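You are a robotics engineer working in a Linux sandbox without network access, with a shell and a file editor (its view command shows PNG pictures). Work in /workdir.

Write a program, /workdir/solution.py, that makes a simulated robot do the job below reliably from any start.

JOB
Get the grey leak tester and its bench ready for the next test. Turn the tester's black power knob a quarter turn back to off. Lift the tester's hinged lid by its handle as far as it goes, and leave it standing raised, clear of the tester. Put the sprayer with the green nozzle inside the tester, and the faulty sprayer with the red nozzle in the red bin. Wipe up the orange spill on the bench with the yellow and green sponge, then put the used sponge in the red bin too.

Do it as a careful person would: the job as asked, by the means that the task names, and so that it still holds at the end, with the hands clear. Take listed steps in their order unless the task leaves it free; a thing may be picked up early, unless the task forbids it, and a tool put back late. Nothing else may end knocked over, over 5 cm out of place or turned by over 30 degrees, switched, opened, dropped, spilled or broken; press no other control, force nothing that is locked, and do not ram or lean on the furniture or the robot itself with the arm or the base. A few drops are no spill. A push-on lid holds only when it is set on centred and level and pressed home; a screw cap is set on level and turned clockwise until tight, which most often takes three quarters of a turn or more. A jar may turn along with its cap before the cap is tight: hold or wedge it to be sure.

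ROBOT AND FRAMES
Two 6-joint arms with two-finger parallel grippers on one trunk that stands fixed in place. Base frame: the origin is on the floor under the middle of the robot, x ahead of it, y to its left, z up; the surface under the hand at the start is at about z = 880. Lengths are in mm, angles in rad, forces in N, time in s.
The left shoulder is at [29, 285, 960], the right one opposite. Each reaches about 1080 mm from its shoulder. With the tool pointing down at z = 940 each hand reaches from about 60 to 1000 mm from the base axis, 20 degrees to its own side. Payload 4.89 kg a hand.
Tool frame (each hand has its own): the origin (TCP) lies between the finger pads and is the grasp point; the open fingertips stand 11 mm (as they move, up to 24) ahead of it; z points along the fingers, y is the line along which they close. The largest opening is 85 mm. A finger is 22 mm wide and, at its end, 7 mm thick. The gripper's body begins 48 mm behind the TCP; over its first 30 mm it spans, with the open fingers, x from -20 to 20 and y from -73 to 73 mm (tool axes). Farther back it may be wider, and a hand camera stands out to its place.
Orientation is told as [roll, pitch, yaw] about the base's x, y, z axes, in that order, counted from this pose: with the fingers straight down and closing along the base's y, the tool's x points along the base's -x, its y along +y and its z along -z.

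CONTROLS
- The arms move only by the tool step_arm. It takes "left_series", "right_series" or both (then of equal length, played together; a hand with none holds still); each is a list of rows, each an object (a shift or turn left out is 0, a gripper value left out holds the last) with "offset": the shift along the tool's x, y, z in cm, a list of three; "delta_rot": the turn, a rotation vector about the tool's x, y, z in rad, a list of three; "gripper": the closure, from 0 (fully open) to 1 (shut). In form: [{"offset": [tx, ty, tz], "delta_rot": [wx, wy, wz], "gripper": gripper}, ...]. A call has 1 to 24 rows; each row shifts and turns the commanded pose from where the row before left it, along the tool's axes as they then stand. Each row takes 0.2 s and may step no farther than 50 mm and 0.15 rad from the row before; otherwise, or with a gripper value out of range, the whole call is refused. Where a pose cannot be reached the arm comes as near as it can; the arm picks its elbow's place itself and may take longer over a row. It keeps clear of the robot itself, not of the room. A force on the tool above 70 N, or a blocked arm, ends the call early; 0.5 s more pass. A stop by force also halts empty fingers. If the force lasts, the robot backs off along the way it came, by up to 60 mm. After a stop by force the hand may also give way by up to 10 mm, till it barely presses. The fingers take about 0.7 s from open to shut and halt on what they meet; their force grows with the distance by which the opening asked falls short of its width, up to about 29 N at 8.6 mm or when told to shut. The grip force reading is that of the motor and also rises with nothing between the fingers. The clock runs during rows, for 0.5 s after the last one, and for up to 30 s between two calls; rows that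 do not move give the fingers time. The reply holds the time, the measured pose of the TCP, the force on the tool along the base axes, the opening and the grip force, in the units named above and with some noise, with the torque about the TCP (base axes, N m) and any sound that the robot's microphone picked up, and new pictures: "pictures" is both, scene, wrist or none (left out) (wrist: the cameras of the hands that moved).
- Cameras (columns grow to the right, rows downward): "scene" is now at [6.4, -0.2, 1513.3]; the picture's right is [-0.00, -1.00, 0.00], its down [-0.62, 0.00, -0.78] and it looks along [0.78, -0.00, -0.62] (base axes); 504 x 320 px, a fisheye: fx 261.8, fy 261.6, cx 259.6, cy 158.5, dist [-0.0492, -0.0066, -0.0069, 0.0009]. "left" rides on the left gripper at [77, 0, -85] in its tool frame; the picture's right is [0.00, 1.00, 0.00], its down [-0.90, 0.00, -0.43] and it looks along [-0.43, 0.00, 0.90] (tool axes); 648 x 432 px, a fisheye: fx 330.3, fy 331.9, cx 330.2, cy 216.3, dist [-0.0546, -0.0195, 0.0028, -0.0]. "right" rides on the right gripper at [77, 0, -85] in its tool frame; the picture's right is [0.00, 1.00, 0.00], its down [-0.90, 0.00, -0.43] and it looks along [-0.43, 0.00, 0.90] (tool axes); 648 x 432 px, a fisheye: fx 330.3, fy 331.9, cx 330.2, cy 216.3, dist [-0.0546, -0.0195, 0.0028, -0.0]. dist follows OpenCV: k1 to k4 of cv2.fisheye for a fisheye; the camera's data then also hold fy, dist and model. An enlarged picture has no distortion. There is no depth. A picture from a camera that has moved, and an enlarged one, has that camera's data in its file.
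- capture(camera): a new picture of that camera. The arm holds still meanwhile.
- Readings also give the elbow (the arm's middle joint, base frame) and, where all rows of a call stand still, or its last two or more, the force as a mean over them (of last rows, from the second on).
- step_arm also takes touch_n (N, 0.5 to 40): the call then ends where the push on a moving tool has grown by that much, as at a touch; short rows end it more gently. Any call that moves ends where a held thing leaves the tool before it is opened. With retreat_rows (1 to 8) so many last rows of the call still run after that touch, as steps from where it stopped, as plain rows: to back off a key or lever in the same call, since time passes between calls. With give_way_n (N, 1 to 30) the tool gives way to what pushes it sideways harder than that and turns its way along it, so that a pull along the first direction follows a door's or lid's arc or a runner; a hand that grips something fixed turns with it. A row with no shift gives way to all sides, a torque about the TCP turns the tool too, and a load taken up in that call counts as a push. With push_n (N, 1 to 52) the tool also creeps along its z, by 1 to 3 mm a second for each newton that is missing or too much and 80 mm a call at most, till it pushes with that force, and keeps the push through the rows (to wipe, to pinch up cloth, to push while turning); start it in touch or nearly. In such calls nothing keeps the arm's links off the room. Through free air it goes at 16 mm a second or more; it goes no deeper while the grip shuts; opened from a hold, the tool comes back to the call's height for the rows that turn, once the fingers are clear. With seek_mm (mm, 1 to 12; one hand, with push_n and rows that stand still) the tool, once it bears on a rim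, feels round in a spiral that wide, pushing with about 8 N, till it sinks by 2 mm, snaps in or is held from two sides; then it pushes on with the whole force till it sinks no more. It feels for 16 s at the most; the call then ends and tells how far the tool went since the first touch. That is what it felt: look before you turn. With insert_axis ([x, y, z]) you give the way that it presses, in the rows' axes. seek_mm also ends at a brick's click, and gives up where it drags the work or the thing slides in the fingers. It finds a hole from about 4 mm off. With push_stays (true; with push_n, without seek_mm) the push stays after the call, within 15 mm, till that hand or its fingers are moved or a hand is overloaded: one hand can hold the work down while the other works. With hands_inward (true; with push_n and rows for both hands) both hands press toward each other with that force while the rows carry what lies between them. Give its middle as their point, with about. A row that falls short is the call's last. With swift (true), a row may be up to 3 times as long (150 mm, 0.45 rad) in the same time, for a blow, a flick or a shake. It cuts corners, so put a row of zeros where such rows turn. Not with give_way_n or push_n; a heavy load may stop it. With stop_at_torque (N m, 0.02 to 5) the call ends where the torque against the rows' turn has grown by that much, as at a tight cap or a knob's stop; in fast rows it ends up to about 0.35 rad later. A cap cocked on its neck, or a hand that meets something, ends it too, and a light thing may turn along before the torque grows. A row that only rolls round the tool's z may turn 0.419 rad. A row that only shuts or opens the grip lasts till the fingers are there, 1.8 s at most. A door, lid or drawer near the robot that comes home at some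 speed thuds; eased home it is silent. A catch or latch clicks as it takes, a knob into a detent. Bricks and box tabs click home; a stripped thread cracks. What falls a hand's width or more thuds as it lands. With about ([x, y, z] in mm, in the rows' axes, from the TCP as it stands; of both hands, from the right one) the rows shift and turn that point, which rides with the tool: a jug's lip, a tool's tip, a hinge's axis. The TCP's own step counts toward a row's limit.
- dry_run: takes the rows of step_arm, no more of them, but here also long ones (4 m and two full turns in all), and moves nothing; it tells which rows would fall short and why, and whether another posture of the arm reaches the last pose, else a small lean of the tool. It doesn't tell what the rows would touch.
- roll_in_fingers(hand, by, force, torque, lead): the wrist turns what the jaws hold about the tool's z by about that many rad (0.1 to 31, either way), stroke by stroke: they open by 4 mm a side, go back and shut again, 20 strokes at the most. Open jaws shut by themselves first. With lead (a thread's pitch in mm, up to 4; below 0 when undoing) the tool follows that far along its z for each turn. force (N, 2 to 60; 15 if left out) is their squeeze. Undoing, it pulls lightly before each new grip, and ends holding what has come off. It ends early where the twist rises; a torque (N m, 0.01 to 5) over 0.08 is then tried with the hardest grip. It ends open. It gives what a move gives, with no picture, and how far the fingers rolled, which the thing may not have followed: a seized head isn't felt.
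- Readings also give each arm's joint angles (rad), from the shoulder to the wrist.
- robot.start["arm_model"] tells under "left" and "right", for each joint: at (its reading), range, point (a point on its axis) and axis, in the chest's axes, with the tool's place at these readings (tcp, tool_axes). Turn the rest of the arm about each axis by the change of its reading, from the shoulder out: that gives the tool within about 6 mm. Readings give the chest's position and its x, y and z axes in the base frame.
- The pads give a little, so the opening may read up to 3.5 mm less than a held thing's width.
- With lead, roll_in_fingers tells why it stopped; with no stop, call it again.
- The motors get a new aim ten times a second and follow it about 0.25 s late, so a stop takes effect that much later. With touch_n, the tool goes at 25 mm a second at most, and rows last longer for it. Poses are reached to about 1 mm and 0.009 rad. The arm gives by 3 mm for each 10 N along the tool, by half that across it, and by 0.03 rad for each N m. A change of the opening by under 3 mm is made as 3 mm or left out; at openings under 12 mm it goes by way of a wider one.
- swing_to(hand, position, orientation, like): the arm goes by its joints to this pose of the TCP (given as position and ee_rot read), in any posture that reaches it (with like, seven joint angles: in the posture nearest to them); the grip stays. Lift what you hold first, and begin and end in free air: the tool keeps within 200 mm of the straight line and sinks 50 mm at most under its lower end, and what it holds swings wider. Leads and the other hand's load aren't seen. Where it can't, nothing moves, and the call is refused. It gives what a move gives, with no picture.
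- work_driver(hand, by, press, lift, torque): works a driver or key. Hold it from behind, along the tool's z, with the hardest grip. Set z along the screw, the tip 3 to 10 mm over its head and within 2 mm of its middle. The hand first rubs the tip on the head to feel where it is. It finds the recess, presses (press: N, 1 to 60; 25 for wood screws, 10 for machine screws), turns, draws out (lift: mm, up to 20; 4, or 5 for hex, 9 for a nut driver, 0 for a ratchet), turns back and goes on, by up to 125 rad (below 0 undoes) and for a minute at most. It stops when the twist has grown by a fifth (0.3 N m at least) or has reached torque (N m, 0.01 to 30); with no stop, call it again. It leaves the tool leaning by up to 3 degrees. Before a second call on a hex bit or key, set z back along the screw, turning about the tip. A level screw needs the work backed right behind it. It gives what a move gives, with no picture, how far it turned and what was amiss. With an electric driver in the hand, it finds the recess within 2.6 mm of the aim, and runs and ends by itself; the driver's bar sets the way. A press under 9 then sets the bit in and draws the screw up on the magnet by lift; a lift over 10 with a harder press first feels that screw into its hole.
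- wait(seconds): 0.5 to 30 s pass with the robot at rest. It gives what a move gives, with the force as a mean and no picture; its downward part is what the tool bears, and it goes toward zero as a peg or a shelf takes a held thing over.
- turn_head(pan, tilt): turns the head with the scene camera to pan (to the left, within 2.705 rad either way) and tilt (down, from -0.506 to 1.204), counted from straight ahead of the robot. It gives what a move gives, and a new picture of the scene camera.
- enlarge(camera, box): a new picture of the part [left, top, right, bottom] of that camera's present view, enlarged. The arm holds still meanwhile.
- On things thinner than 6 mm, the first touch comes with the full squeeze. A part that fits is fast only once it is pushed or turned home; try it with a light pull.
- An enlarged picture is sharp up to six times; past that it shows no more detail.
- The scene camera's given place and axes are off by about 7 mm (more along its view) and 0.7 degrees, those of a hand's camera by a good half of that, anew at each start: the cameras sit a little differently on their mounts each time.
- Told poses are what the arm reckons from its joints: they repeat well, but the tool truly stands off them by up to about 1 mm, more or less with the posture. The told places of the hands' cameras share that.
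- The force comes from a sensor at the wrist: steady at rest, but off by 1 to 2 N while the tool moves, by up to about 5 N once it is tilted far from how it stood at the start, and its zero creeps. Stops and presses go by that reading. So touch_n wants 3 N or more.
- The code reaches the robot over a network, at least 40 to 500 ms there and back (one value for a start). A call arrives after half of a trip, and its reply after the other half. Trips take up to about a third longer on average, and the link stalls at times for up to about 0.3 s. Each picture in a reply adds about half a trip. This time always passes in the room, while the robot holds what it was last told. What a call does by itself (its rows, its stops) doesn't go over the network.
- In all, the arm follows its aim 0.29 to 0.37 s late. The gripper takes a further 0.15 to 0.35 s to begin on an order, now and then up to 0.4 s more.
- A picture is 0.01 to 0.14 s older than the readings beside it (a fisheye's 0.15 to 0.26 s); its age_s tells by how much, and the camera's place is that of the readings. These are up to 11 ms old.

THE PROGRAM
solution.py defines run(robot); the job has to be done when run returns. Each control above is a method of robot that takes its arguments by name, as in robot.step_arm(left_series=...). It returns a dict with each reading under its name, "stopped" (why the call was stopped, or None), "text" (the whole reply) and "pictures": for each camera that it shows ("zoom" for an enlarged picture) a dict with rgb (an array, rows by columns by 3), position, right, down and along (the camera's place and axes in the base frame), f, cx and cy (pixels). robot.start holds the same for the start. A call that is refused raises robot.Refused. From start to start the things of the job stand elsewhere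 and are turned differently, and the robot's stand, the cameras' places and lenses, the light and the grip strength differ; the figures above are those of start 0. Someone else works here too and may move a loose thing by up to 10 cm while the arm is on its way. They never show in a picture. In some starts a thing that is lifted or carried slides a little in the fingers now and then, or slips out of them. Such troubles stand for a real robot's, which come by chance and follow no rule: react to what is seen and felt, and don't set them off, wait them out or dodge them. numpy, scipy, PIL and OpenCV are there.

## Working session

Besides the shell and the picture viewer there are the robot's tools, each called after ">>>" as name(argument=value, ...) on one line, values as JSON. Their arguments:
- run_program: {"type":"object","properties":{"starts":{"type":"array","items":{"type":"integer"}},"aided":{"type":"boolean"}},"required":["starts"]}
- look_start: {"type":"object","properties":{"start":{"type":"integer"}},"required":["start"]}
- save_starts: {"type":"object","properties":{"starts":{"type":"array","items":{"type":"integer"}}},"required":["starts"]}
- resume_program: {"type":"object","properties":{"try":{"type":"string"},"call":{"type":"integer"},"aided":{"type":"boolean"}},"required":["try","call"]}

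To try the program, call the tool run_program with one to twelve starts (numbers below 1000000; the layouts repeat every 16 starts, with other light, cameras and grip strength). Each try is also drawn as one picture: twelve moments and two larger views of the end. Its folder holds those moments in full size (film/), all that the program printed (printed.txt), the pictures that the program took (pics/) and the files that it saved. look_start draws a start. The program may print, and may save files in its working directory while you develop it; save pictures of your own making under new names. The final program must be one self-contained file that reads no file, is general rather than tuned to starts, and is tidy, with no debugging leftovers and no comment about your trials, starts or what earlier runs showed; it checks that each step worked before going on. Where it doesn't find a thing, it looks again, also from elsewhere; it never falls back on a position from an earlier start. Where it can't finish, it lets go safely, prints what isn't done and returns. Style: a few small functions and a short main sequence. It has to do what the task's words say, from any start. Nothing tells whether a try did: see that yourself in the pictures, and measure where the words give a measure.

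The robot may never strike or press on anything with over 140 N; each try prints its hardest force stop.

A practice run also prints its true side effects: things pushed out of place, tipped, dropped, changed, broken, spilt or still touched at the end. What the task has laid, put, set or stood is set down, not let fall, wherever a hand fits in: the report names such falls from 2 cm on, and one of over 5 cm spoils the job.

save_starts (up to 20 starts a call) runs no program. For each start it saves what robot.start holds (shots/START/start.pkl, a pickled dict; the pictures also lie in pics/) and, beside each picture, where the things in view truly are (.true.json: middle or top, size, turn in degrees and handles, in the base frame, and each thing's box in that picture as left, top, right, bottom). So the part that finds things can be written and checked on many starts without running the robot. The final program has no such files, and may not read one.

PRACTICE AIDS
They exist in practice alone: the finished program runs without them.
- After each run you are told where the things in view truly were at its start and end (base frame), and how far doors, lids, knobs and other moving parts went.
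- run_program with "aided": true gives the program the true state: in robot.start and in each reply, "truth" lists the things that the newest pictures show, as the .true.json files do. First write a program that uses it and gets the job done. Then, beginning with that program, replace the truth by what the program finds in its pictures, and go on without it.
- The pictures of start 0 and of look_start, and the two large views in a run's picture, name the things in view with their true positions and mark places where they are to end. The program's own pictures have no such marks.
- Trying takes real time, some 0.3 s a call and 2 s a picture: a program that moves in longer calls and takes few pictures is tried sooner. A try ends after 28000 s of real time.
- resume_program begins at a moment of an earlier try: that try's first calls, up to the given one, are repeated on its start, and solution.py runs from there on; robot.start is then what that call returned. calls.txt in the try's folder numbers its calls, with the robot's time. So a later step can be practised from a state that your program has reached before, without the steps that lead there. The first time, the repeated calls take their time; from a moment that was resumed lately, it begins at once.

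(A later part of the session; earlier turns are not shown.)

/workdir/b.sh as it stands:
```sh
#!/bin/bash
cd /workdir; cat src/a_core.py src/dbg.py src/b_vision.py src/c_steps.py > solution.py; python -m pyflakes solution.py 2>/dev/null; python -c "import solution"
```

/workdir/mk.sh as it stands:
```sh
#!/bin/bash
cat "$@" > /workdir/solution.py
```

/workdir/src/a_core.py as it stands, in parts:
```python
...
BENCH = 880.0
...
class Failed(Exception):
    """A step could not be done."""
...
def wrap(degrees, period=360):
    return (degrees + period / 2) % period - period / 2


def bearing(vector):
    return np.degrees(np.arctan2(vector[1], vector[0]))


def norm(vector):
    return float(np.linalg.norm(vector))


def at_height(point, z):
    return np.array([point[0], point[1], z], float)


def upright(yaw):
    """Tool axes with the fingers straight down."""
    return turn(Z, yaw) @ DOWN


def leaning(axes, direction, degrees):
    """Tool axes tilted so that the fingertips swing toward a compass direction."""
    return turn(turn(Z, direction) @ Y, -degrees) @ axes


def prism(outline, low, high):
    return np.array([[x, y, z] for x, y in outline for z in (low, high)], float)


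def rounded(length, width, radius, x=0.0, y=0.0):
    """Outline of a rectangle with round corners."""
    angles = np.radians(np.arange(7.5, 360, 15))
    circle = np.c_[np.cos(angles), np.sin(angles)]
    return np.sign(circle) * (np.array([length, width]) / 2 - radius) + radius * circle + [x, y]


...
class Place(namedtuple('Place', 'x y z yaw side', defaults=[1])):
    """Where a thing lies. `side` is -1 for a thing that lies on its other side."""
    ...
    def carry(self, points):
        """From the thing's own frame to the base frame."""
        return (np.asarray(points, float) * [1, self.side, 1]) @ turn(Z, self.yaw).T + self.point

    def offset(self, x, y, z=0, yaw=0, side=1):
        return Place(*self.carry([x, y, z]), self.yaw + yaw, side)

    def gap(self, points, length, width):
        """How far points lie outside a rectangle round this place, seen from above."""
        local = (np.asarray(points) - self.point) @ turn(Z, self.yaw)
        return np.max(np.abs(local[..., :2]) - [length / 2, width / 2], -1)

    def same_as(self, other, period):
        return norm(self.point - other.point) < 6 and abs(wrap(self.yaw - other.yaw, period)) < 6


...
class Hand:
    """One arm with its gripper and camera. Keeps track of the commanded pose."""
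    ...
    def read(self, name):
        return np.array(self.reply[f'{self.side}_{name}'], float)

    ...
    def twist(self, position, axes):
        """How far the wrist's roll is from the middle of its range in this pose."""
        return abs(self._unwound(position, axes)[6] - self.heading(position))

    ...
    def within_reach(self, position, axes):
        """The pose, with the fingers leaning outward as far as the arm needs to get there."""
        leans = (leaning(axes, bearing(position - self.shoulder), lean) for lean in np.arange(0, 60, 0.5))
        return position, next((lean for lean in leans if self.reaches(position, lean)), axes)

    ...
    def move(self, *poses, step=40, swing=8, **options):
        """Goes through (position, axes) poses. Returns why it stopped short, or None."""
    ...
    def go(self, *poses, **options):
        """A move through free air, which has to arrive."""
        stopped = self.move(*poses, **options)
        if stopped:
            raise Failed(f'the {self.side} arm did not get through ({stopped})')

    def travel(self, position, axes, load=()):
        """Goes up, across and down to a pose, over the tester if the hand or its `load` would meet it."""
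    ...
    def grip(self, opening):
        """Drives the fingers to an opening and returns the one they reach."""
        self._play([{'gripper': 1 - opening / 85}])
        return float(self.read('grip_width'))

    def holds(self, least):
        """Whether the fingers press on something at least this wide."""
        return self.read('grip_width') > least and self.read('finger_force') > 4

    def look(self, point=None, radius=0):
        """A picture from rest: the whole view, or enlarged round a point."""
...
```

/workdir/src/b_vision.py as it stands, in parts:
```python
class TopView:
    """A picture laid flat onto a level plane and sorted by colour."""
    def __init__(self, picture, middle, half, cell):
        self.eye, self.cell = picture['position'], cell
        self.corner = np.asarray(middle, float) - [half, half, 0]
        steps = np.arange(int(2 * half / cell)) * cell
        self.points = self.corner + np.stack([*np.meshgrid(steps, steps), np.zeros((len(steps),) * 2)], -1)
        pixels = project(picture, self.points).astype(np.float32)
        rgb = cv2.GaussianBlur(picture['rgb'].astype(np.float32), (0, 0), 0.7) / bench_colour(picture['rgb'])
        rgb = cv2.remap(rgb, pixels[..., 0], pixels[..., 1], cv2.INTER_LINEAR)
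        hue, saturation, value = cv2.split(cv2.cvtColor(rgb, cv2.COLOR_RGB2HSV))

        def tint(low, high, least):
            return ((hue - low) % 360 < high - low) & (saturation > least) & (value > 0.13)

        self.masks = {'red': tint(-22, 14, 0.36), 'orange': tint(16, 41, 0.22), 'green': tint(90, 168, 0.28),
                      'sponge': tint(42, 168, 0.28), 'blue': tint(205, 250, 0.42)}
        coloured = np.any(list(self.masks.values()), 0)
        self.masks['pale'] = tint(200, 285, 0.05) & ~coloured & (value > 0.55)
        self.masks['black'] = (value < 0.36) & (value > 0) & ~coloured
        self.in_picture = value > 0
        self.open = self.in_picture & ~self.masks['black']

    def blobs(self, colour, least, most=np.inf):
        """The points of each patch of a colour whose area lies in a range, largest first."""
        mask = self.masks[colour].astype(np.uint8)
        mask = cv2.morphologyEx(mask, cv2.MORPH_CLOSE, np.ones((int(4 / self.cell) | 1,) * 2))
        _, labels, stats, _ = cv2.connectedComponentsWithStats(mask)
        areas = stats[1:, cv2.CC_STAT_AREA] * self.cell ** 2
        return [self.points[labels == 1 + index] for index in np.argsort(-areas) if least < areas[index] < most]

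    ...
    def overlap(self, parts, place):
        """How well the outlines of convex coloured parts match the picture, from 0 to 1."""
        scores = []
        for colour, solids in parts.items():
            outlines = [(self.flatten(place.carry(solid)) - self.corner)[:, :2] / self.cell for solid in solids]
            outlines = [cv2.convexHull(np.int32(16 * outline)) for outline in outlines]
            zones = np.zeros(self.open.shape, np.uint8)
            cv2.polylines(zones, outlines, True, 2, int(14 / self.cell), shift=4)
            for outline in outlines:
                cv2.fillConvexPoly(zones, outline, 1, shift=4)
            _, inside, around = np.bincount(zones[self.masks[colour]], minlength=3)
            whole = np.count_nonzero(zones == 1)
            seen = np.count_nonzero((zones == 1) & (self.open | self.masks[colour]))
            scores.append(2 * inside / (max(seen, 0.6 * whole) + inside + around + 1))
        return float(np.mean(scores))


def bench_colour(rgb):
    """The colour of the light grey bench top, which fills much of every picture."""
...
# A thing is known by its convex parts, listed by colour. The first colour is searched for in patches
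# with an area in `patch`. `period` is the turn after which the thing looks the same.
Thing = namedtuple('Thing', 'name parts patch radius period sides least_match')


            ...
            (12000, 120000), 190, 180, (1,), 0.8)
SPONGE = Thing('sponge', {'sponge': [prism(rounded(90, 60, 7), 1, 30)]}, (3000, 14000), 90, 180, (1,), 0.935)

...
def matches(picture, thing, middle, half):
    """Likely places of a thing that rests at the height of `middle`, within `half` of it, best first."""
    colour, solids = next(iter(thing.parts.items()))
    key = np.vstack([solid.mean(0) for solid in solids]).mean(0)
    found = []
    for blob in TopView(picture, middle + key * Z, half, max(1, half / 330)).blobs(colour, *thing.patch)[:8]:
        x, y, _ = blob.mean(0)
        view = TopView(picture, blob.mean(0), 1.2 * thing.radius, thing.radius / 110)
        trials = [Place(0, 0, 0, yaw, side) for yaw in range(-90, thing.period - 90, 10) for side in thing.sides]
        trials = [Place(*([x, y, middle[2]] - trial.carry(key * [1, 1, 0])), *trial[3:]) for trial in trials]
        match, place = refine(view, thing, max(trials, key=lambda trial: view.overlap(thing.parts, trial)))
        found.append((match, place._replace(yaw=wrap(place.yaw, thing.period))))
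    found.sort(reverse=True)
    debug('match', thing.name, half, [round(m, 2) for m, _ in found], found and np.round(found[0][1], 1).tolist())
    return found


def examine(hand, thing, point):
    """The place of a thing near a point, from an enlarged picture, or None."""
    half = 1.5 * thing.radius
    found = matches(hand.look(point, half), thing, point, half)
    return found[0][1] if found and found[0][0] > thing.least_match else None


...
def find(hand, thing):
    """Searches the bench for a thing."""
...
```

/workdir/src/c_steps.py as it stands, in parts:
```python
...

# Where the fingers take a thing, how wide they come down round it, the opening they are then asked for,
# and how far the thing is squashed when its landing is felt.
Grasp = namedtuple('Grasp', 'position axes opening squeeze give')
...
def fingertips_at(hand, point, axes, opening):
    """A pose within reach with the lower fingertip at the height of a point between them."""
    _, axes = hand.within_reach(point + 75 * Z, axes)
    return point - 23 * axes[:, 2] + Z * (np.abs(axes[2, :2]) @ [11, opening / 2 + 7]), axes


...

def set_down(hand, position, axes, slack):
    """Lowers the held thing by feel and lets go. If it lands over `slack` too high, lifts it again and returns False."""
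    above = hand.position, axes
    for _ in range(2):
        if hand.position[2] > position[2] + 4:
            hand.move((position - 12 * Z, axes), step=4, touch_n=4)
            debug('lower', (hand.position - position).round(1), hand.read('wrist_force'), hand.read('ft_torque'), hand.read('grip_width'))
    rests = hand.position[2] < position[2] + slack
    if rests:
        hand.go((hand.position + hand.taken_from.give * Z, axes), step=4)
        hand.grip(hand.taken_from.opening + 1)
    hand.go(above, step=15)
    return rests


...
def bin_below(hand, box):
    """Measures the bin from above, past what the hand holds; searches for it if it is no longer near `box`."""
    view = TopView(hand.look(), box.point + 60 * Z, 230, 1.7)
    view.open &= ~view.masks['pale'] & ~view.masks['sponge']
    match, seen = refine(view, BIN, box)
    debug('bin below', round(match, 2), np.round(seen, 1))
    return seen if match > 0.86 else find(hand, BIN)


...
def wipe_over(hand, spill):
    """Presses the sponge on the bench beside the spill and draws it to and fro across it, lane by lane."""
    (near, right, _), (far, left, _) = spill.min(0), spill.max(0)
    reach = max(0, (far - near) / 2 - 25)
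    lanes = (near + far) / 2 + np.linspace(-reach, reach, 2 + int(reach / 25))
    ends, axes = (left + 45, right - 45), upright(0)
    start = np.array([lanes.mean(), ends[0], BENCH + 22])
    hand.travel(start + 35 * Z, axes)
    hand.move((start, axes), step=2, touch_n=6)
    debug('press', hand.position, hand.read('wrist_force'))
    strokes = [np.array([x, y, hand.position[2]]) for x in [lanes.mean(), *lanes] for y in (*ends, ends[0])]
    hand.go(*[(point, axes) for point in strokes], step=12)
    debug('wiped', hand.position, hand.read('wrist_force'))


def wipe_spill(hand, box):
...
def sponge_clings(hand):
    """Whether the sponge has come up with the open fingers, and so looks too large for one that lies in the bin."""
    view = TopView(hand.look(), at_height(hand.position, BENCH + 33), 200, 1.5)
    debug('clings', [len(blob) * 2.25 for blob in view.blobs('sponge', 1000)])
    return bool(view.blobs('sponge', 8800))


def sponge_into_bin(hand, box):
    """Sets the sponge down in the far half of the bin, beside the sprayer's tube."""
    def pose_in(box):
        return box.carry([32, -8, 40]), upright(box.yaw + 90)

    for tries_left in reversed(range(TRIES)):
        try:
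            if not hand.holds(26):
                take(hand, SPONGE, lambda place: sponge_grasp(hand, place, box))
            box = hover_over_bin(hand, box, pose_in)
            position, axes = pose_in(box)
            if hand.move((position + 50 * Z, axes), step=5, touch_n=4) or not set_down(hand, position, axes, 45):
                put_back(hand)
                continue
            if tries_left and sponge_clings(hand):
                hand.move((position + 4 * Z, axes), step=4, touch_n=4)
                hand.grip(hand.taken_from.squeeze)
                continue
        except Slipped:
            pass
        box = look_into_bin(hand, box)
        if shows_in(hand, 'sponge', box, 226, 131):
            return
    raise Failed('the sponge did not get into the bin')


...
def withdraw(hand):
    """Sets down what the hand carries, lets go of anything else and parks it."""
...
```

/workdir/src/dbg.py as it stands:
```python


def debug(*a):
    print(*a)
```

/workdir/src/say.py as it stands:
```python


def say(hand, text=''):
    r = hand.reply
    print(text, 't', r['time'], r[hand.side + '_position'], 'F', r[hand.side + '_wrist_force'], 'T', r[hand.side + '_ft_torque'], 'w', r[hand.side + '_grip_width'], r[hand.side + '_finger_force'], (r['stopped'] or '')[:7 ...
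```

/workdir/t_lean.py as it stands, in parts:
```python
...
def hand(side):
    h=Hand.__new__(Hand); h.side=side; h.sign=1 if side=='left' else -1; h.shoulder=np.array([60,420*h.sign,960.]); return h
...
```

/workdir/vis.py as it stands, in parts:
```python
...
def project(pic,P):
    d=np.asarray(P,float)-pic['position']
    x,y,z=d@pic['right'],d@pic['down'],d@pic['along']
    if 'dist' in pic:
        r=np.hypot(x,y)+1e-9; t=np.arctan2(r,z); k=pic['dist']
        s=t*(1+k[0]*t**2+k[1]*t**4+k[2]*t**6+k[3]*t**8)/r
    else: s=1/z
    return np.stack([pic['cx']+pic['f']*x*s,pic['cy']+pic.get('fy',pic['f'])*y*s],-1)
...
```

View /workdir/v/t.png

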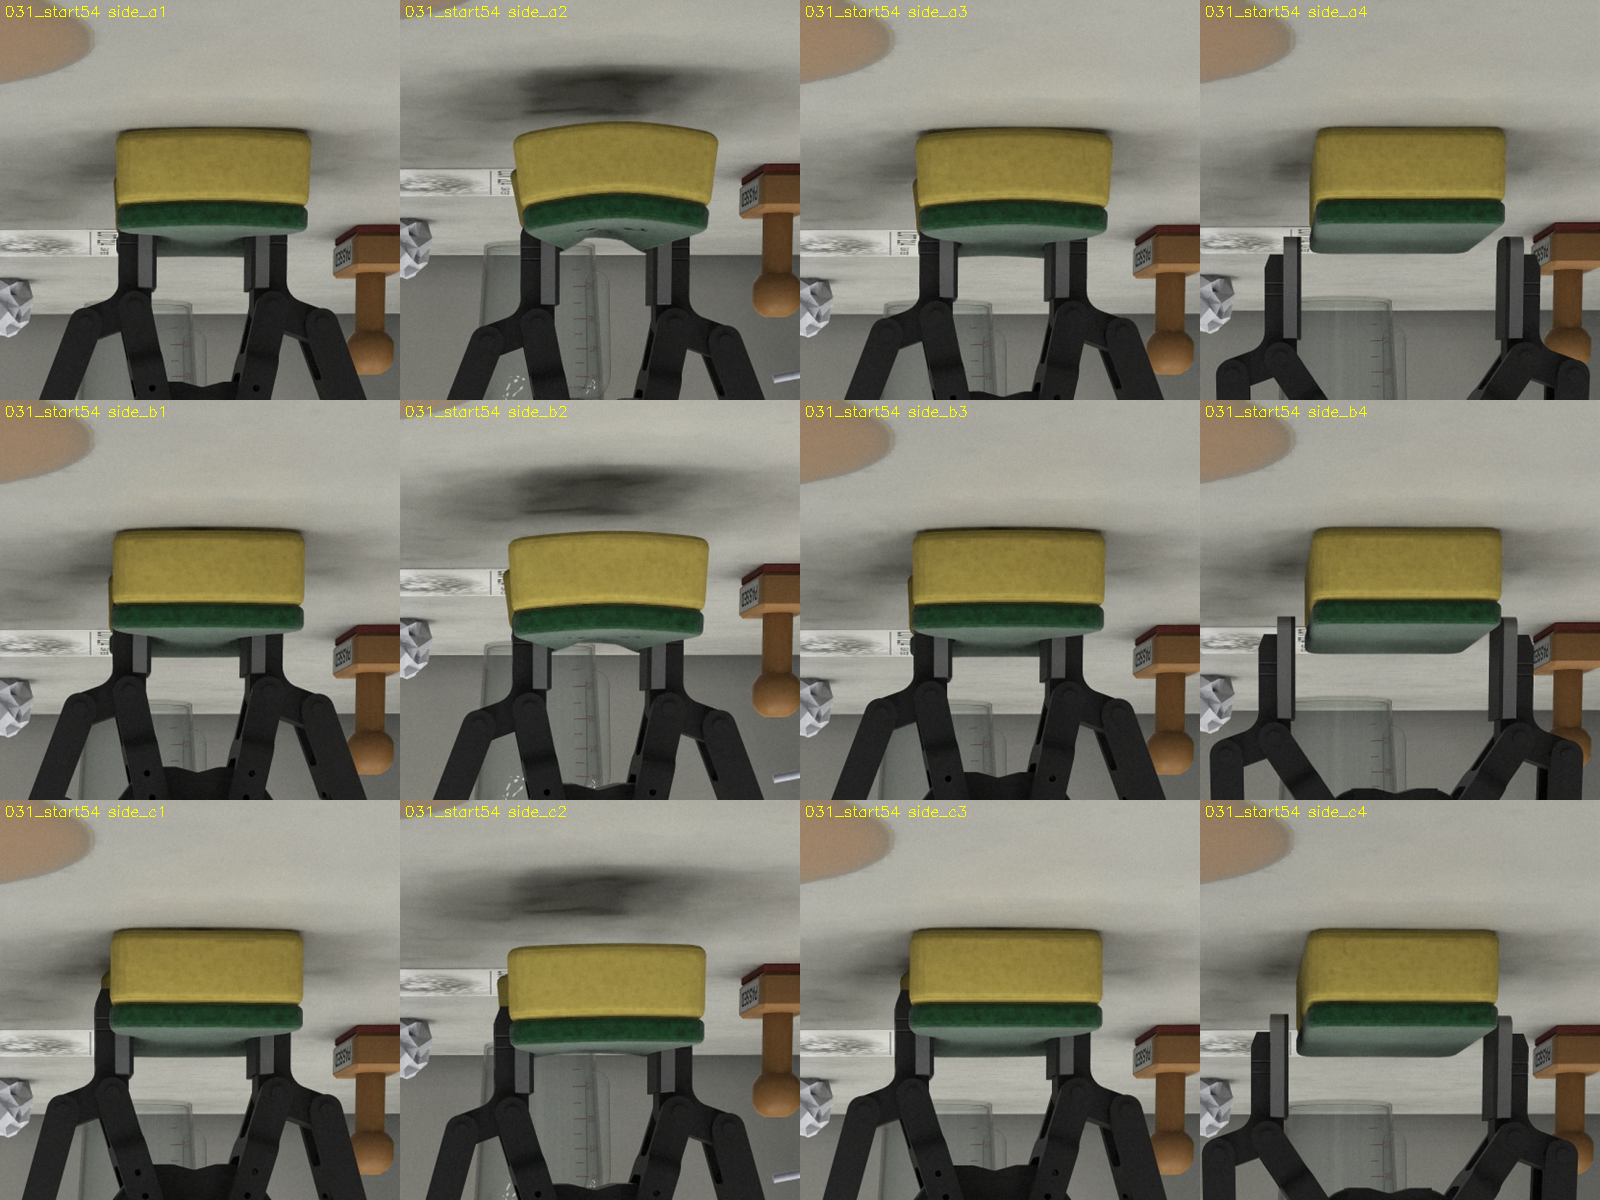

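```bash
cd /workdir && cat > src/x2.py <<'EOF'


def true_sponge(hand):
    hand.robot.wait(seconds=0.5)
    r=hand.robot.capture(camera=hand.side)
    t=[t for t in r['truth'] if t['name']=='sponge']
    return np.array(t[0]['centre']) if t else np.array([0,0,999])

def run(robot):
    right = Hand(robot, 'right')
    right.camera_shift=np.array([4.53,0.59,-3.87])
    right.chamber=Place(758,220,932,0)
    spot=np.array([560,-380,880.])
    rng=np.random.default_rng(1)
    for px in (767,867,917,967):
        p,a=right.within_reach(np.array([px,-150,920.]),upright(90)); print(px,np.degrees(np.arccos(-a[2,2])).round(1))
    place=find(right,SPONGE)
    for name,tip,squeeze,rise,yaw in (('old',8,30,0,90),('deep',2.5,38,0,90),('deep along',2.5,38,0,0),('old rise',8,30,9,90)):
      res=[]
      for k in range(6):
        ax=min(upright(place.yaw), upright(place.yaw + 180), key=lambda a: abs(wrap(bearing(-a[:,0])-45)))
        right.travel(place.point+85*Z,ax)
        place=examine(right,SPONGE,place.point) or find(right,SPONGE)
        ax=min(upright(place.yaw), upright(place.yaw + 180), key=lambda a: abs(wrap(bearing(-a[:,0])-45)))
        g=Grasp(*fingertips_at(right, place.carry([*rng.normal(0,1.5,2),tip]), ax, 30),74,squeeze,9)
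        right.travel(g.position+50*Z,g.axes); right.grip(74)
        right.move((g.position,g.axes),step=6,touch_n=6); right.grip(squeeze)
        right.go((g.position+20*Z,g.axes),(spot+50*Z,upright(0)))
        right.move((spot+22*Z,upright(0)),step=2,touch_n=6); zz=right.position[2]
        right.go(*[(at_height(spot+y*Y,zz),upright(0)) for y in (30,-30,0)],step=12)
        axes=leaning(upright(yaw),0,rng.uniform(12,26))
        right.go((spot+75*Z,upright(0)),(spot+75*Z,axes))
        for _ in range(2): right.move((spot+24*Z,axes),step=4,touch_n=4)
        z0=right.position[2]
        right.go((right.position+rise*Z,axes)); right.grip(75)
        right.go((at_height(spot,985),axes),step=15)
        c=true_sponge(right); res.append((round(zz),round(z0),int(c[2])))
        for _ in range(4):
            if c[2]<905: break
            right.move((spot+45*Z,upright(yaw)),step=4,touch_n=3); right.grip(36); right.go((right.position+5*Z,right.axes)); right.grip(85)
            right.go((at_height(spot,985),right.axes),step=15); c=true_sponge(right)
        right.grip(85)
        place=examine(right,SPONGE,at_height(c,880)) or find(right,SPONGE)
      print('RESULT',name,res)
EOF
cat > src/nodbg.py <<'EOF'


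def debug(*a):
    pass
EOF
./mk.sh src/a_core.py src/nodbg.py src/b_vision.py src/c_steps.py src/say.py src/x2.py
```

```text
(no output)
```

>>> resume_program(try="028_start54", call=121, aided=true)

```text
start 54: the program ran to its end; ended at 1199 s after 560 calls; force stops 0; side effects: none; picture: runs/032_start54/film.png
truly, at the start (base frame, mm): tester power switch middle [598.0, 335.0, 944.0], turned to 90.0 degrees (shut 0.0, open 90.0); tester lid middle [755.0, 220.0, 1109.0], turned to -0.0 degrees (shut 0.0, open 100.0); green tipped sprayer middle [446.0, 61.0, 891.0], turned -95.0 degrees; red tipped sprayer middle [389.0, 325.0, 891.0], turned -90.0 degrees; red reject bin top [835.0, -150.0, 883.0], turned -90.0 degrees; sponge middle [505.0, -357.0, 896.0]
truly, at the end (base frame, mm): tester power switch middle [598.0, 335.0, 944.0], turned to 0.0 degrees (shut 0.0, open 90.0); tester lid middle [891.0, 220.0, 1233.0], turned to 100.0 degrees (shut 0.0, open 100.0); red tipped sprayer middle [836.0, -147.0, 895.0], turned 173.0 degrees; red reject bin top [834.0, -150.0, 883.0], turned -90.0 degrees; sponge middle [570.0, -380.0, 896.0]; rubber stamp middle [670.0, -600.0, 918.0], turned -90.0 degrees; lot card middle [500.0, -650.0, 880.0], turned -90.0 degrees; ink pad middle [870.0, -380.0, 888.0], turned -90.0 degrees; trigger sprayer middle [758.0, -573.0, 942.0], turned 14.0 degrees; red reject bin middle [834.0, -150.0, 920.0], turned -90.0 degrees; green sample bin middle [850.0, -620.0, 925.0], turned -90.0 degrees
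truly, parts that move: tester power switch turns from 0 (shut) to 90 (open) degrees: 90 at the start, 0 to 90 on the way, 0 at the end; tester lid turns from 0 (shut) to 100 (open) degrees: -0 at the start, -0 to 100 on the way, 100 at the end; sprayer trigger turns from 0 (shut) to 20 (open) degrees: -0 at the start, -0 to -0 on the way, -0 at the end
767 0.0
867 0.0
917 2.0
967 13.0
RESULT old [(918, 918, 961), (918, 920, 962), (917, 920, 964), (918, 920, 964), (918, 919, 961), (917, 918, 963)]
RESULT deep [(909, 912, 896), (909, 912, 896), (909, 911, 896), (908, 912, 896), (908, 911, 960), (908, 912, 896)]
RESULT deep along [(908, 908, 896), (908, 909, 896), (909, 910, 896), (908, 910, 896), (908, 910, 896), (909, 910, 896)]
RESULT old rise [(918, 920, 896), (917, 920, 896), (916, 918, 896), (918, 918, 896), (917, 919, 896), (918, 920, 896)]
```

```bash
cd /workdir && cat vis.py | head -40; ./b.sh; cat > t_cling.py <<'EOF'
import json,cv2,numpy as np,solution as S
def load(p):
    d=json.load(open(p+'.json')); d={k:(np.array(v) if isinstance(v,list) else v) for k,v in d.items()}
    d['rgb']=cv2.imread(p+'.png')[...,::-1].copy(); return d
import glob
out=[]
for p in ['runs/030_start53/pics/258_right']+[f[:-4] for f in sorted(glob.glob('runs/029_start61/pics/*_right.png'))[-6:]]:
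    pic=load(p); mid=S.at_height(pic['position']+[0,77,0],913)
    v=S.TopView(pic,mid,150,1.0)
    b=v.blobs('sponge',1000)
    print(p,pic['position'].round(),[ (len(x),round(cv2.contourArea(cv2.convexHull(np.float32(x[:,:2])))),np.round(cv2.minAreaRect(np.float32(x[:,:2]))[1])) for x in b], S.bench_colour(pic['rgb']))
    px=S.project(pic,v.points).astype(np.float32); im=cv2.remap(pic['rgb'],px[...,0],px[...,1],1)
    m=im.copy(); m[v.masks['sponge']]=(0,255,255); out.append(np.vstack([im,m]))
cv2.imwrite('v/t.png',np.hstack(out)[...,::-1])
EOF
python t_cling.py
```

```text
import numpy as np, cv2, json
def load(f):
    d=json.load(open(f[:-4]+'.json')); 
    for k in ('position','right','down','along','dist'):
        if k in d: d[k]=np.array(d[k],float)
    d['rgb']=cv2.imread(f)[...,::-1].copy(); return d
def project(pic,P):
    d=np.asarray(P,float)-pic['position']
    x,y,z=d@pic['right'],d@pic['down'],d@pic['along']
    if 'dist' in pic:
        r=np.hypot(x,y)+1e-9; t=np.arctan2(r,z); k=pic['dist']
        s=t*(1+k[0]*t**2+k[1]*t**4+k[2]*t**6+k[3]*t**8)/r
    else: s=1/z
    return np.stack([pic['cx']+pic['f']*x*s,pic['cy']+pic.get('fy',pic['f'])*y*s],-1)
def ray(pic,uv):
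    uv=np.asarray(uv,float)
    x=(uv[...,0]-pic['cx'])/pic['f']; y=(uv[...,1]-pic['cy'])/pic.get('fy',pic['f'])
    if 'dist' in pic:
        r=np.hypot(x,y)+1e-9; t=r.copy(); k=pic['dist']
        for _ in range(20): t=r/(1+k[0]*t**2+k[1]*t**4+k[2]*t**6+k[3]*t**8)
        x,y,z=x*np.sin(t)/r,y*np.sin(t)/r,np.cos(t)
    else: z=np.ones_like(x)
    d=x[...,None]*pic['right']+y[...,None]*pic['down']+z[...,None]*pic['along']
    return d/np.linalg.norm(d,axis=-1,keepdims=True)
def hit(pic,uv,val,ax=2):
    d=ray(pic,uv); return pic['position']+d*((val-pic['position'][ax])/d[...,ax])[...,None]
def tri(obs):
    A=np.zeros((3,3)); b=np.zeros(3)
    for pic,uv in obs:
        d=ray(pic,uv); M=np.eye(3)-np.outer(d,d); A+=M; b+=M@pic['position']
    return np.linalg.solve(A,b)
def ortho(pic,z,x0,x1,y0,y1,s=1.,grid=0):
    xs=np.arange(x1,x0,-1/s); ys=np.arange(y1,y0,-1/s)
    X,Y=np.meshgrid(xs,ys,indexing='ij'); uv=project(pic,np.stack([X,Y,np.full_like(X,z)],-1)).astype(np.float32)
    im=cv2.remap(pic['rgb'],uv[...,0],uv[...,1],cv2.INTER_CUBIC)
    if grid:
        for x in np.arange(np.ceil(x0/grid)*grid,x1,grid):
            r=int((x1-x)*s); im[r:r+1]=im[r:r+1]//2+np.array([0,60,120],np.uint8); cv2.putText(im,str(int(x)),(2,r-2),0,.4,(255,0,255),1)
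        for y in np.arange(np.ceil(y0/grid)*grid,y1,grid):
            c=int((y1-y)*s); im[:,c:c+1]=im[:,c:c+1]//2+np.array([0,60,120],np.uint8); cv2.putText(im,str(int(y)),(c+2,12),0,.4,(255,0,255),1)
runs/030_start53/pics/258_right [ 866. -190. 1053.] [(7738, 9306, array([ 91., 120.]))] [149. 143. 133.]
runs/029_start61/pics/191_right [ 867. -186. 1015.] [(6420, 6404, array([ 65., 103.]))] [145. 141. 132.]
runs/029_start61/pics/194_right [ 867. -186. 1039.] [(8147, 8158, array([ 75., 120.]))] [140. 137. 127.]
runs/029_start61/pics/197_right [ 869. -186. 1055.] [(10325, 10343, array([ 85., 135.]))] [147. 143. 133.]
runs/029_start61/pics/204_right [ 868. -187. 1014.] [(5426, 5488, array([93., 62.]))] [146.  141.5 132. ]
runs/029_start61/pics/207_right [ 867. -185. 1040.] [(6088, 6165, array([104.,  66.]))] [142. 139. 129.]
runs/029_start61/pics/210_right [ 867. -186. 1055.] [(6042, 6050, array([102.,  65.]))] [147. 143. 133.]
```

View /workdir/v/t.png

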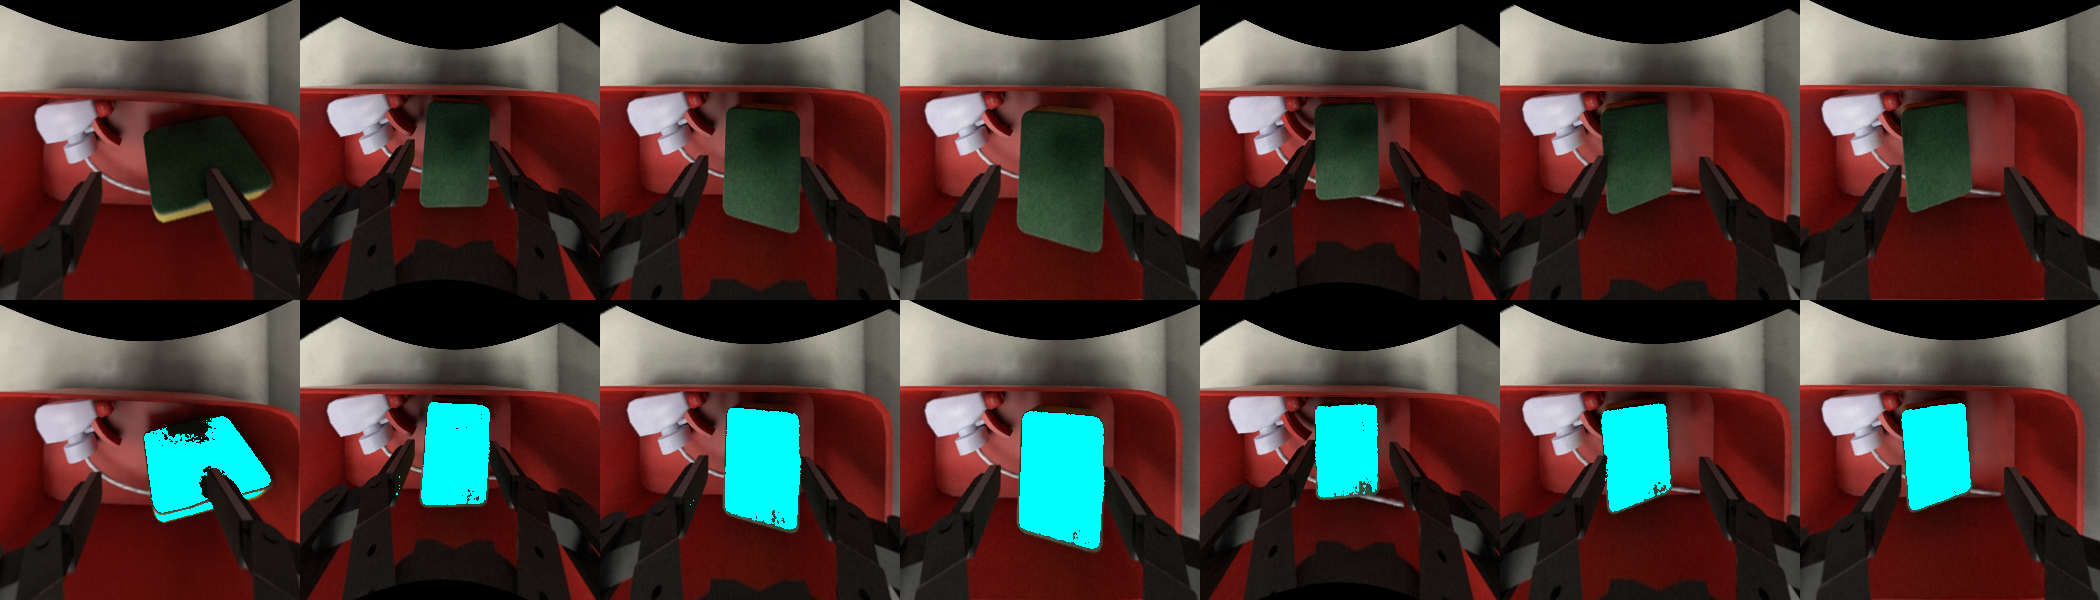

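```bash
cd /workdir && python - <<'EOF'
def sub(path, old, new):
    s = open(path).read()
    assert s.count(old) == 1, (path, old, s.count(old))
    open(path, 'w').write(s.replace(old, new))
b,c='src/b_vision.py','src/c_steps.py'
sub(b,'''        self.open = self.in_picture & ~self.masks['black']
''','''        self.open, self.least_shown = (value > 0) & ~self.masks['black'], 0.85
''')
sub(b,'''        self.in_picture = value > 0
''','')
sub(b,"max(seen, 0.6 * whole)","max(seen, self.least_shown * whole)")
sub(c,'''    view.open &= ~view.masks['pale'] & ~view.masks['sponge']
''','''    view.open, view.least_shown = view.open & ~view.masks['pale'] & ~view.masks['sponge'], 0.6
''')
s=open(c).read()
i,j=s.index('# Where the fingers take a thing'), s.index('def set_down(')
s=s[:i]+'''# The pose in which the fingers take a thing and the one in which they come down round it, their opening
# before and while they grip, and how far the thing is squashed by the time its landing is felt.
Grasp = namedtuple('Grasp', 'position axes entry opening squeeze give')
NUDGES = [(0, 0), (0, 0), (-3, 0), (0, -2), (0, 2), (3, 0), (-3, -2), (-3, 2), (-6, 0), (0, 0)]
SPRAYER_OUTLINE = np.array([[54, -41, 0], [54, 38, 0], [-82, 144, 0], [-50, 60, 0]])


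def fingertips_at(hand, point, axes, opening):
    """A pose within reach with the lower fingertip at the height of a point between them."""
    _, axes = hand.within_reach(point + 75 * Z, axes)
    ahead = 24 - 13 * (opening / 85) ** 2.5
    return point - ahead * axes[:, 2] + Z * (np.abs(axes[2, :2]) @ [11, opening / 2 + 7]), axes


def collar_grasp(hand, place):
    """Takes a sprayer across its collar, clear of the trigger, with the camera over its head if the wrist allows."""
    point, yaw = place.carry([-8.5, 1.8, 2]), place.yaw - 12 * place.side
    axes = upright(yaw + 180) if hand.twist(point, upright(yaw + 180)) < 140 else upright(yaw)
    pose = fingertips_at(hand, point, axes, 30)
    return Grasp(*pose, pose, 36, 0, 0)


def sponge_grasp(hand, place, box):
    """Takes the sponge deep across its width. Close to the bin the hand leans in, then slides the sponge clear."""
    point = place.carry([0, 0, 3])
    axes = min(upright(place.yaw), upright(place.yaw + 180), key=lambda axes: hand.twist(point, axes))
    lacking = 5 - box.gap(point + prism(rounded(28, 138, 1), 0, 0) @ axes.T, 240, 150).min()
    if lacking <= 0:
        pose = fingertips_at(hand, point, axes, 38)
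        return Grasp(*pose, pose, 74, 38, 4)
    away = axes[:, 1] * np.sign(axes[:, 1] @ (point - box.point))
    entry = fingertips_at(hand, point, leaning(axes, bearing(-away), min(1.1 * lacking, 18)), 74)
    return Grasp(*fingertips_at(hand, point + 1.5 * lacking * away, axes, 38), entry, 74, 38, 4)


def take(hand, thing, grasp_of):
    """Finds a thing, follows it if it is moved, and lifts it. Returns where it lay and the grasp."""
    hand.grip(85)
    place = find(hand, thing)
    for nudge in NUDGES:
        grasp = grasp_of(place)
        hand.travel(grasp.position + 55 * Z, grasp.axes)
        expected, place = place, examine(hand, thing, place.point)
        if place and place.same_as(expected, thing.period):
            grasp = grasp_of(place.offset(*nudge))
            if close_on(hand, grasp):
                return place, grasp
        place = place or find(hand, thing)
    raise Failed(f'the {thing.name} could not be taken')


def close_on(hand, grasp):
    """Comes down, grips and rises again. Returns whether the thing came along."""
    position, axes = grasp.entry
    hand.go((position + 50 * Z, axes))
    hand.grip(grasp.opening)
    hand.move(grasp.entry, grasp[:2], step=4, swing=2, touch_n=6)
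    debug('down', (hand.position - grasp.position).round(1), hand.reply['stopped'])
    if norm(hand.position - grasp.position) < 5:
        hand.grip(grasp.squeeze)
        debug('grip', hand.read('grip_width'), hand.read('finger_force'), hand.reply['time'])
        if not hand.holds(26):
            hand.grip(grasp.opening)
    hand.taken_from = grasp
    hand.go((hand.position + 50 * Z, hand.axes), step=15)
    if not hand.holds(26):
        hand.grip(85)
    return hand.holds(26)


'''+s[j:]
open(c,'w').write(s)
sub(c,'''    view = TopView(hand.look(), at_height(hand.position, BENCH + 33), 200, 1.5)
    debug('clings', [len(blob) * 2.25 for blob in view.blobs('sponge', 1000)])
    return bool(view.blobs('sponge', 8800))
''','''    blobs = TopView(hand.look(), at_height(hand.position, BENCH + 33), 150, 1.5).blobs('sponge', 2000)
    debug('clings', [cv2.contourArea(cv2.convexHull(np.float32(blob[:, :2]))) for blob in blobs])
    return any(cv2.contourArea(cv2.convexHull(np.float32(blob[:, :2]))) > 8000 for blob in blobs)
''')
sub(c,"box.carry([32, -8, 40])","box.carry([32, -8, 32])")
sub(c,"hand.move((position + 50 * Z, axes), step=5, touch_n=4)","hand.move((position + 52 * Z, axes), step=5, touch_n=4)")
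sub(c,"not set_down(hand, position, axes, 45)","not set_down(hand, position, axes, 40)")
sub(c,'''start = np.array([lanes.mean(), ends[0], BENCH + 22])
    hand.travel(start + 35 * Z, axes)''','''start = np.array([lanes.mean(), ends[0], BENCH + 20])
    hand.travel(start + 30 * Z, axes)''')
EOF
./b.sh; cat > t_false.py <<'EOF'
import glob,json,numpy as np,solution as S,vis
S.debug=lambda *a:None
for run in sorted(glob.glob('runs/028_*')+glob.glob('runs/030_*')+glob.glob('runs/019_*')):
    for f in sorted(glob.glob(run+'/pics/*_zoom.png')):
        pic=vis.load(f)
        if pic['position'][2]<1300: continue
        mid=vis.hit(pic,np.array(pic['rgb'].shape[:2][::-1])/2,880)
        if int(f.split('/')[-1][:3])<140: continue
        m=S.matches(pic,S.SPONGE,mid,135)
        if m: print(f[5:],round(m[0][0],2),np.round(m[0][1][:2]))
EOF
python t_false.py
```

```text
019_start33/pics/161_zoom.png 0.95 [ 465. -369.]
019_start34/pics/166_zoom.png 0.96 [ 507. -344.]
019_start35/pics/155_zoom.png 0.98 [ 714. -178.]
019_start35/pics/198_zoom.png 0.71 [372. 517.]
019_start35/pics/200_zoom.png 0.75 [735. 728.]
019_start43/pics/153_zoom.png 0.96 [ 675. -270.]
019_start43/pics/198_zoom.png 0.7 [369. 539.]
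019_start43/pics/212_zoom.png 0.9 [ 879. -528.]
019_start43/pics/221_zoom.png 0.7 [370. 541.]
019_start43/pics/235_zoom.png 0.9 [ 883. -530.]
019_start44/pics/157_zoom.png 0.83 [ 780. -419.]
028_start51/pics/160_zoom.png 0.96 [ 726. -172.]
028_start52/pics/157_zoom.png 0.97 [ 606. -499.]
028_start53/pics/161_zoom.png 0.97 [650. -56.]
028_start53/pics/177_zoom.png 0.98 [656. -59.]
028_start53/pics/194_zoom.png 0.97 [ 581. -133.]
028_start54/pics/155_zoom.png 0.98 [ 504. -353.]
028_start55/pics/156_zoom.png 0.97 [ 593. -442.]
028_start56/pics/154_zoom.png 0.96 [ 534. -424.]
028_start57/pics/161_zoom.png 0.95 [ 678. -323.]
028_start58/pics/153_zoom.png 0.95 [ 560. -348.]
028_start59/pics/160_zoom.png 0.96 [ 673. -258.]
028_start61/pics/155_zoom.png 0.98 [ 680. -322.]
028_start62/pics/170_zoom.png 0.77 [810. 609.]
028_start62/pics/172_zoom.png 0.79 [ 622. -497.]
028_start62/pics/178_zoom.png 0.96 [ 643. -491.]
028_start63/pics/158_zoom.png 0.97 [ 671. -209.]
030_start53/pics/164_zoom.png 0.97 [650. -55.]
030_start53/pics/217_zoom.png 0.95 [ 796. -661.]
030_start53/pics/226_zoom.png 0.96 [ 579. -456.]
```

```bash
cd /workdir && python - <<'EOF'
def sub(path, old, new):
    s = open(path).read()
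    assert s.count(old) == 1, (path, old, s.count(old))
    open(path, 'w').write(s.replace(old, new))
b,c='src/b_vision.py','src/c_steps.py'
sub(b,"""'sponge': tint(42, 168, 0.28), 'blue'""","""'yellow': tint(42, 75, 0.35), 'sponge': tint(42, 168, 0.28), 'blue'""")
sub(b,'''# with an area in `patch`. `period` is the turn after which the thing looks the same.
Thing = namedtuple('Thing', 'name parts patch radius period sides least_match')
''','''# with an area in `patch`. `period` is the turn after which the thing looks the same, and `hallmark`
# a colour that has to show somewhere on it.
Thing = namedtuple('Thing', 'name parts patch radius period sides least_match hallmark', defaults=[None])
''')
sub(b,"(1,), 0.935)","(1,), 0.92, 'yellow')")
sub(b,'''        view = TopView(picture, blob.mean(0), 1.2 * thing.radius, thing.radius / 110)
''','''        view = TopView(picture, blob.mean(0), 1.2 * thing.radius, thing.radius / 110)
        if thing.hallmark and not any(norm(mark.mean(0) - blob.mean(0)) < 65 for mark in view.blobs(thing.hallmark, 60)):
            continue
''')
EOF
./b.sh; cat > t_false.py <<'EOF'
import glob,json,numpy as np,solution as S,vis
S.debug=lambda *a:None
for run in sorted(glob.glob('runs/028_*')+glob.glob('runs/030_*')+glob.glob('runs/019_*')):
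    for f in sorted(glob.glob(run+'/pics/*_zoom.png')):
        pic=vis.load(f)
        if int(f.split('/')[-1][:3])<150: continue
        mid=vis.hit(pic,np.array(pic['rgb'].shape[:2][::-1])/2,880)
        m0=S.matches(pic,S.SPONGE._replace(hallmark=None),mid,135)
        m=S.matches(pic,S.SPONGE,mid,135)
        if m0 and m0[0][0]>0.85: print(f[5:],round(pic['position'][2]),round(m0[0][0],2),np.round(m0[0][1][:2]), m and round(m[0][0],2), [len(b) for b in S.TopView(pic,m0[0][1].point+15*S.Z,100,1).blobs('yellow',20)])
EOF
python t_false.py
```

```text
019_start33/pics/161_zoom.png 1406 0.95 [ 465. -369.] 0.95 [1001]
019_start33/pics/164_zoom.png 1046 0.92 [ 473. -358.] 0.92 [328]
019_start34/pics/166_zoom.png 1404 0.96 [ 507. -344.] 0.96 [1026]
019_start34/pics/170_zoom.png 1046 0.97 [ 503. -345.] 0.97 [185]
019_start35/pics/155_zoom.png 1405 0.98 [ 714. -178.] 0.98 [1154]
019_start35/pics/158_zoom.png 1047 0.99 [ 716. -176.] 0.99 [231]
019_start43/pics/153_zoom.png 1404 0.96 [ 675. -270.] 0.96 [1310]
019_start43/pics/156_zoom.png 1047 0.94 [ 679. -268.] 0.94 [277]
019_start43/pics/212_zoom.png 1405 0.9 [ 879. -528.] [] []
019_start43/pics/235_zoom.png 1404 0.9 [ 883. -530.] [] []
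019_start44/pics/160_zoom.png 1046 0.96 [ 767. -444.] 0.96 [512]
019_start44/pics/164_zoom.png 1046 0.96 [ 767. -439.] 0.96 [269]
019_start44/pics/182_zoom.png 1284 0.88 [ 615. -274.] 0.88 [2531]
028_start51/pics/160_zoom.png 1404 0.96 [ 726. -172.] 0.96 [1241]
028_start51/pics/163_zoom.png 1046 0.95 [ 723. -176.] 0.95 [263]
028_start52/pics/157_zoom.png 1405 0.97 [ 606. -499.] 0.97 [1212]
028_start52/pics/160_zoom.png 1046 0.95 [ 611. -494.] 0.95 [257]
028_start53/pics/161_zoom.png 1405 0.97 [650. -56.] 0.97 [1797]
028_start53/pics/164_zoom.png 1052 0.98 [655. -52.] 0.98 [273]
028_start53/pics/177_zoom.png 1405 0.98 [656. -59.] 0.98 [1832]
028_start53/pics/180_zoom.png 1050 0.98 [662. -55.] 0.98 [319]
028_start53/pics/194_zoom.png 1405 0.97 [ 581. -133.] 0.97 [7109]
028_start53/pics/197_zoom.png 1046 0.97 [ 584. -130.] 0.97 [7467]
028_start53/pics/214_zoom.png 1283 0.88 [ 568. -183.] 0.88 [22011]
028_start54/pics/155_zoom.png 1406 0.98 [ 504. -353.] 0.98 [1069]
028_start54/pics/159_zoom.png 1047 0.99 [ 503. -358.] 0.99 [288]
028_start54/pics/177_zoom.png 1284 0.88 [ 571. -227.] 0.88 [2880]
028_start55/pics/156_zoom.png 1406 0.97 [ 593. -442.] 0.97 [1714]
028_start55/pics/159_zoom.png 1046 0.96 [ 591. -439.] 0.96 [270]
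028_start55/pics/177_zoom.png 1283 0.88 [ 620. -223.] 0.88 [2818]
028_start56/pics/154_zoom.png 1405 0.96 [ 534. -424.] 0.96 [1110]
028_start56/pics/157_zoom.png 1045 0.97 [ 531. -420.] 0.97 [179]
028_start57/pics/155_zoom.png 1286 0.95 [ 673. -321.] 0.95 [608]
028_start57/pics/161_zoom.png 1403 0.95 [ 678. -323.] 0.95 [1649]
028_start57/pics/165_zoom.png 1046 0.93 [ 675. -316.] 0.93 [176]
028_start58/pics/153_zoom.png 1404 0.95 [ 560. -348.] 0.95 [1145]
028_start58/pics/157_zoom.png 1045 0.94 [ 561. -346.] 0.94 [337]
028_start58/pics/175_zoom.png 1283 0.88 [ 577. -222.] 0.88 [3344]
028_start59/pics/154_zoom.png 1284 0.96 [ 673. -260.] 0.96 [621]
028_start59/pics/160_zoom.png 1405 0.96 [ 673. -258.] 0.96 [1242]
028_start59/pics/163_zoom.png 1046 0.94 [ 675. -259.] 0.94 [272]
028_start61/pics/155_zoom.png 1405 0.98 [ 680. -322.] 0.98 [1267]
028_start61/pics/159_zoom.png 1045 0.99 [ 682. -324.] 0.99 [285]
028_start61/pics/177_zoom.png 1284 0.88 [ 567. -183.] 0.88 [2628]
028_start62/pics/178_zoom.png 1404 0.96 [ 643. -491.] 0.96 [2738]
028_start62/pics/181_zoom.png 1048 0.93 [ 647. -490.] 0.93 [233]
028_start62/pics/184_zoom.png 1046 0.93 [ 647. -489.] 0.93 [293]
028_start63/pics/158_zoom.png 1405 0.97 [ 671. -209.] 0.97 [1048]
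028_start63/pics/161_zoom.png 1046 0.99 [ 671. -207.] 0.99 [246]
028_start63/pics/179_zoom.png 1283 0.88 [ 613. -231.] 0.88 [2318]
030_start53/pics/164_zoom.png 1405 0.97 [650. -55.] 0.97 [1778]
030_start53/pics/167_zoom.png 1047 0.98 [655. -52.] 0.98 [303]
030_start53/pics/176_zoom.png 1047 0.98 [655. -52.] 0.98 [292]
030_start53/pics/185_zoom.png 1047 0.98 [655. -52.] 0.98 [308]
030_start53/pics/194_zoom.png 1046 0.98 [655. -51.] 0.98 [308]
030_start53/pics/203_zoom.png 1046 0.98 [655. -52.] 0.98 [297]
030_start53/pics/217_zoom.png 1403 0.95 [ 796. -661.] [] []
030_start53/pics/226_zoom.png 1406 0.96 [ 579. -456.] 0.96 [1303]
030_start53/pics/229_zoom.png 1046 0.98 [ 583. -456.] 0.98 [320]
030_start53/pics/246_zoom.png 1284 0.88 [ 579. -183.] 0.88 [4012]
```

```bash
cd /workdir && cat > src/x2.py <<'EOF'


def run(robot):
    right = Hand(robot, 'right')
    right.camera_shift=np.array([1.83,1.94,0.99])
    right.chamber=Place(758,270,932,0)
    box=Place(832.3,-102.8,880,0)
    wipe_spill(right, box)
    sponge_into_bin(right, box)
    withdraw(right)
EOF
./mk.sh src/a_core.py src/dbg.py src/b_vision.py src/c_steps.py src/say.py src/x2.py
```

```text
(no output)
```

>>> resume_program(try="028_start53", call=118, aided=true)

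```text
start 53: the program ran to its end; ended at 339 s after 49 calls; force stops 0; side effects: none; picture: runs/033_start53/film.png
truly, at the start (base frame, mm): tester power switch middle [598.0, 385.0, 944.0], turned to 90.0 degrees (shut 0.0, open 90.0); tester lid middle [755.0, 270.0, 1109.0], turned to -0.0 degrees (shut 0.0, open 100.0); green tipped sprayer middle [446.0, 111.0, 891.0], turned -95.0 degrees; red tipped sprayer middle [389.0, 375.0, 891.0], turned -90.0 degrees; red reject bin top [835.0, -100.0, 883.0], turned -90.0 degrees; sponge middle [654.0, -51.0, 896.0]
truly, at the end (base frame, mm): tester power switch middle [598.0, 385.0, 944.0], turned to 0.0 degrees (shut 0.0, open 90.0); tester lid middle [891.0, 270.0, 1233.0], turned to 100.0 degrees (shut 0.0, open 100.0); red tipped sprayer middle [833.0, -95.0, 895.0], turned 174.0 degrees; red reject bin top [832.0, -100.0, 883.0], turned -90.0 degrees; sponge middle [864.0, -107.0, 900.0]
truly, parts that move: tester power switch turns from 0 (shut) to 90 (open) degrees: 90 at the start, 0 to 90 on the way, 0 at the end; tester lid turns from 0 (shut) to 100 (open) degrees: -0 at the start, -0 to 100 on the way, 100 at the end; sprayer trigger turns from 0 (shut) to 20 (open) degrees: -0 at the start, -0 to -0 on the way, -0 at the end; top drawer slides from 0 (shut) to 420 (open) mm: 0 at the start, 0 to 0 on the way, 0 at the end; test button slides from 0 (shut) to 4 (open) mm: -0 at the start, -0 to -0 on the way, -0 at the end
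spill [(5868, array([ 478., -173.,  880.]))]
match sponge 650 [0.97, 0.77] [643.7, -55.7, 880.0, 87.8, 1.0]
match sponge 135.0 [0.98] [647.3, -54.5, 880.0, 85.6, 1.0]
match sponge 135.0 [0.99] [652.5, -55.0, 880.0, 86.7, 1.0]
down [0. 0. 0.] None
grip 40.4 9.1 267.4
press [478.8 -77.6 906.9] [-0.9 -0.5  2.9]
wiped [495.23966942 -77.22975207 906.9       ] [-0.1 -1.1  2.6]
spill []
bin below 0.97 [ 833.2 -102.8  880.     0.     1. ]
lower [-0.  -0.1 -0.5] [-0.1  0.5  2.7] [-0.04 -0.06  0.  ] 40.0
clings [5430.375]
bin below 0.97 [ 832.3 -103.6  880.    -0.     1. ]
shows sponge [-62.] [6336.0]
```

```bash
cd /workdir && cat > src/dbg.py <<'EOF'


def debug(*a):
    with open('log.txt', 'a') as log:
        print(*a, file=log)
    if a[0] in ('SLIPPED', 'SHORT'):
        print(*a)
EOF
./b.sh; cat > summ.py <<'EOF'
import sys,glob,re
for d in sorted(glob.glob(f'runs/{sys.argv[1]}_*')):
    try: L=open(d+'/log.txt').read().split('\n')
    except OSError: print(d,'no log'); continue
    def get(p): return [l[len(p):] for l in L if l.startswith(p)]
    print(d[5:], 'finds',len([l for l in L if l.startswith('match') and ' 650 ' in l]),'downs',[x[:22].strip() for x in get('down ') if 'None' not in x] or len(get('down ')),
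      'grips',[' '.join(x.split()[:2]) for x in get('grip ')],'lower z',[x.split(']')[0].split()[-1] for x in get('lower ')],'press',[x.split(']')[0].split()[-1] for x in get('press ')],'clings',get('clings '),'spill',get('spill ')[1:], 'knobs',len(get('knob ')),'lid',[x[:2] for x in get('lid ')])
EOF
```

```text
(no output)
```

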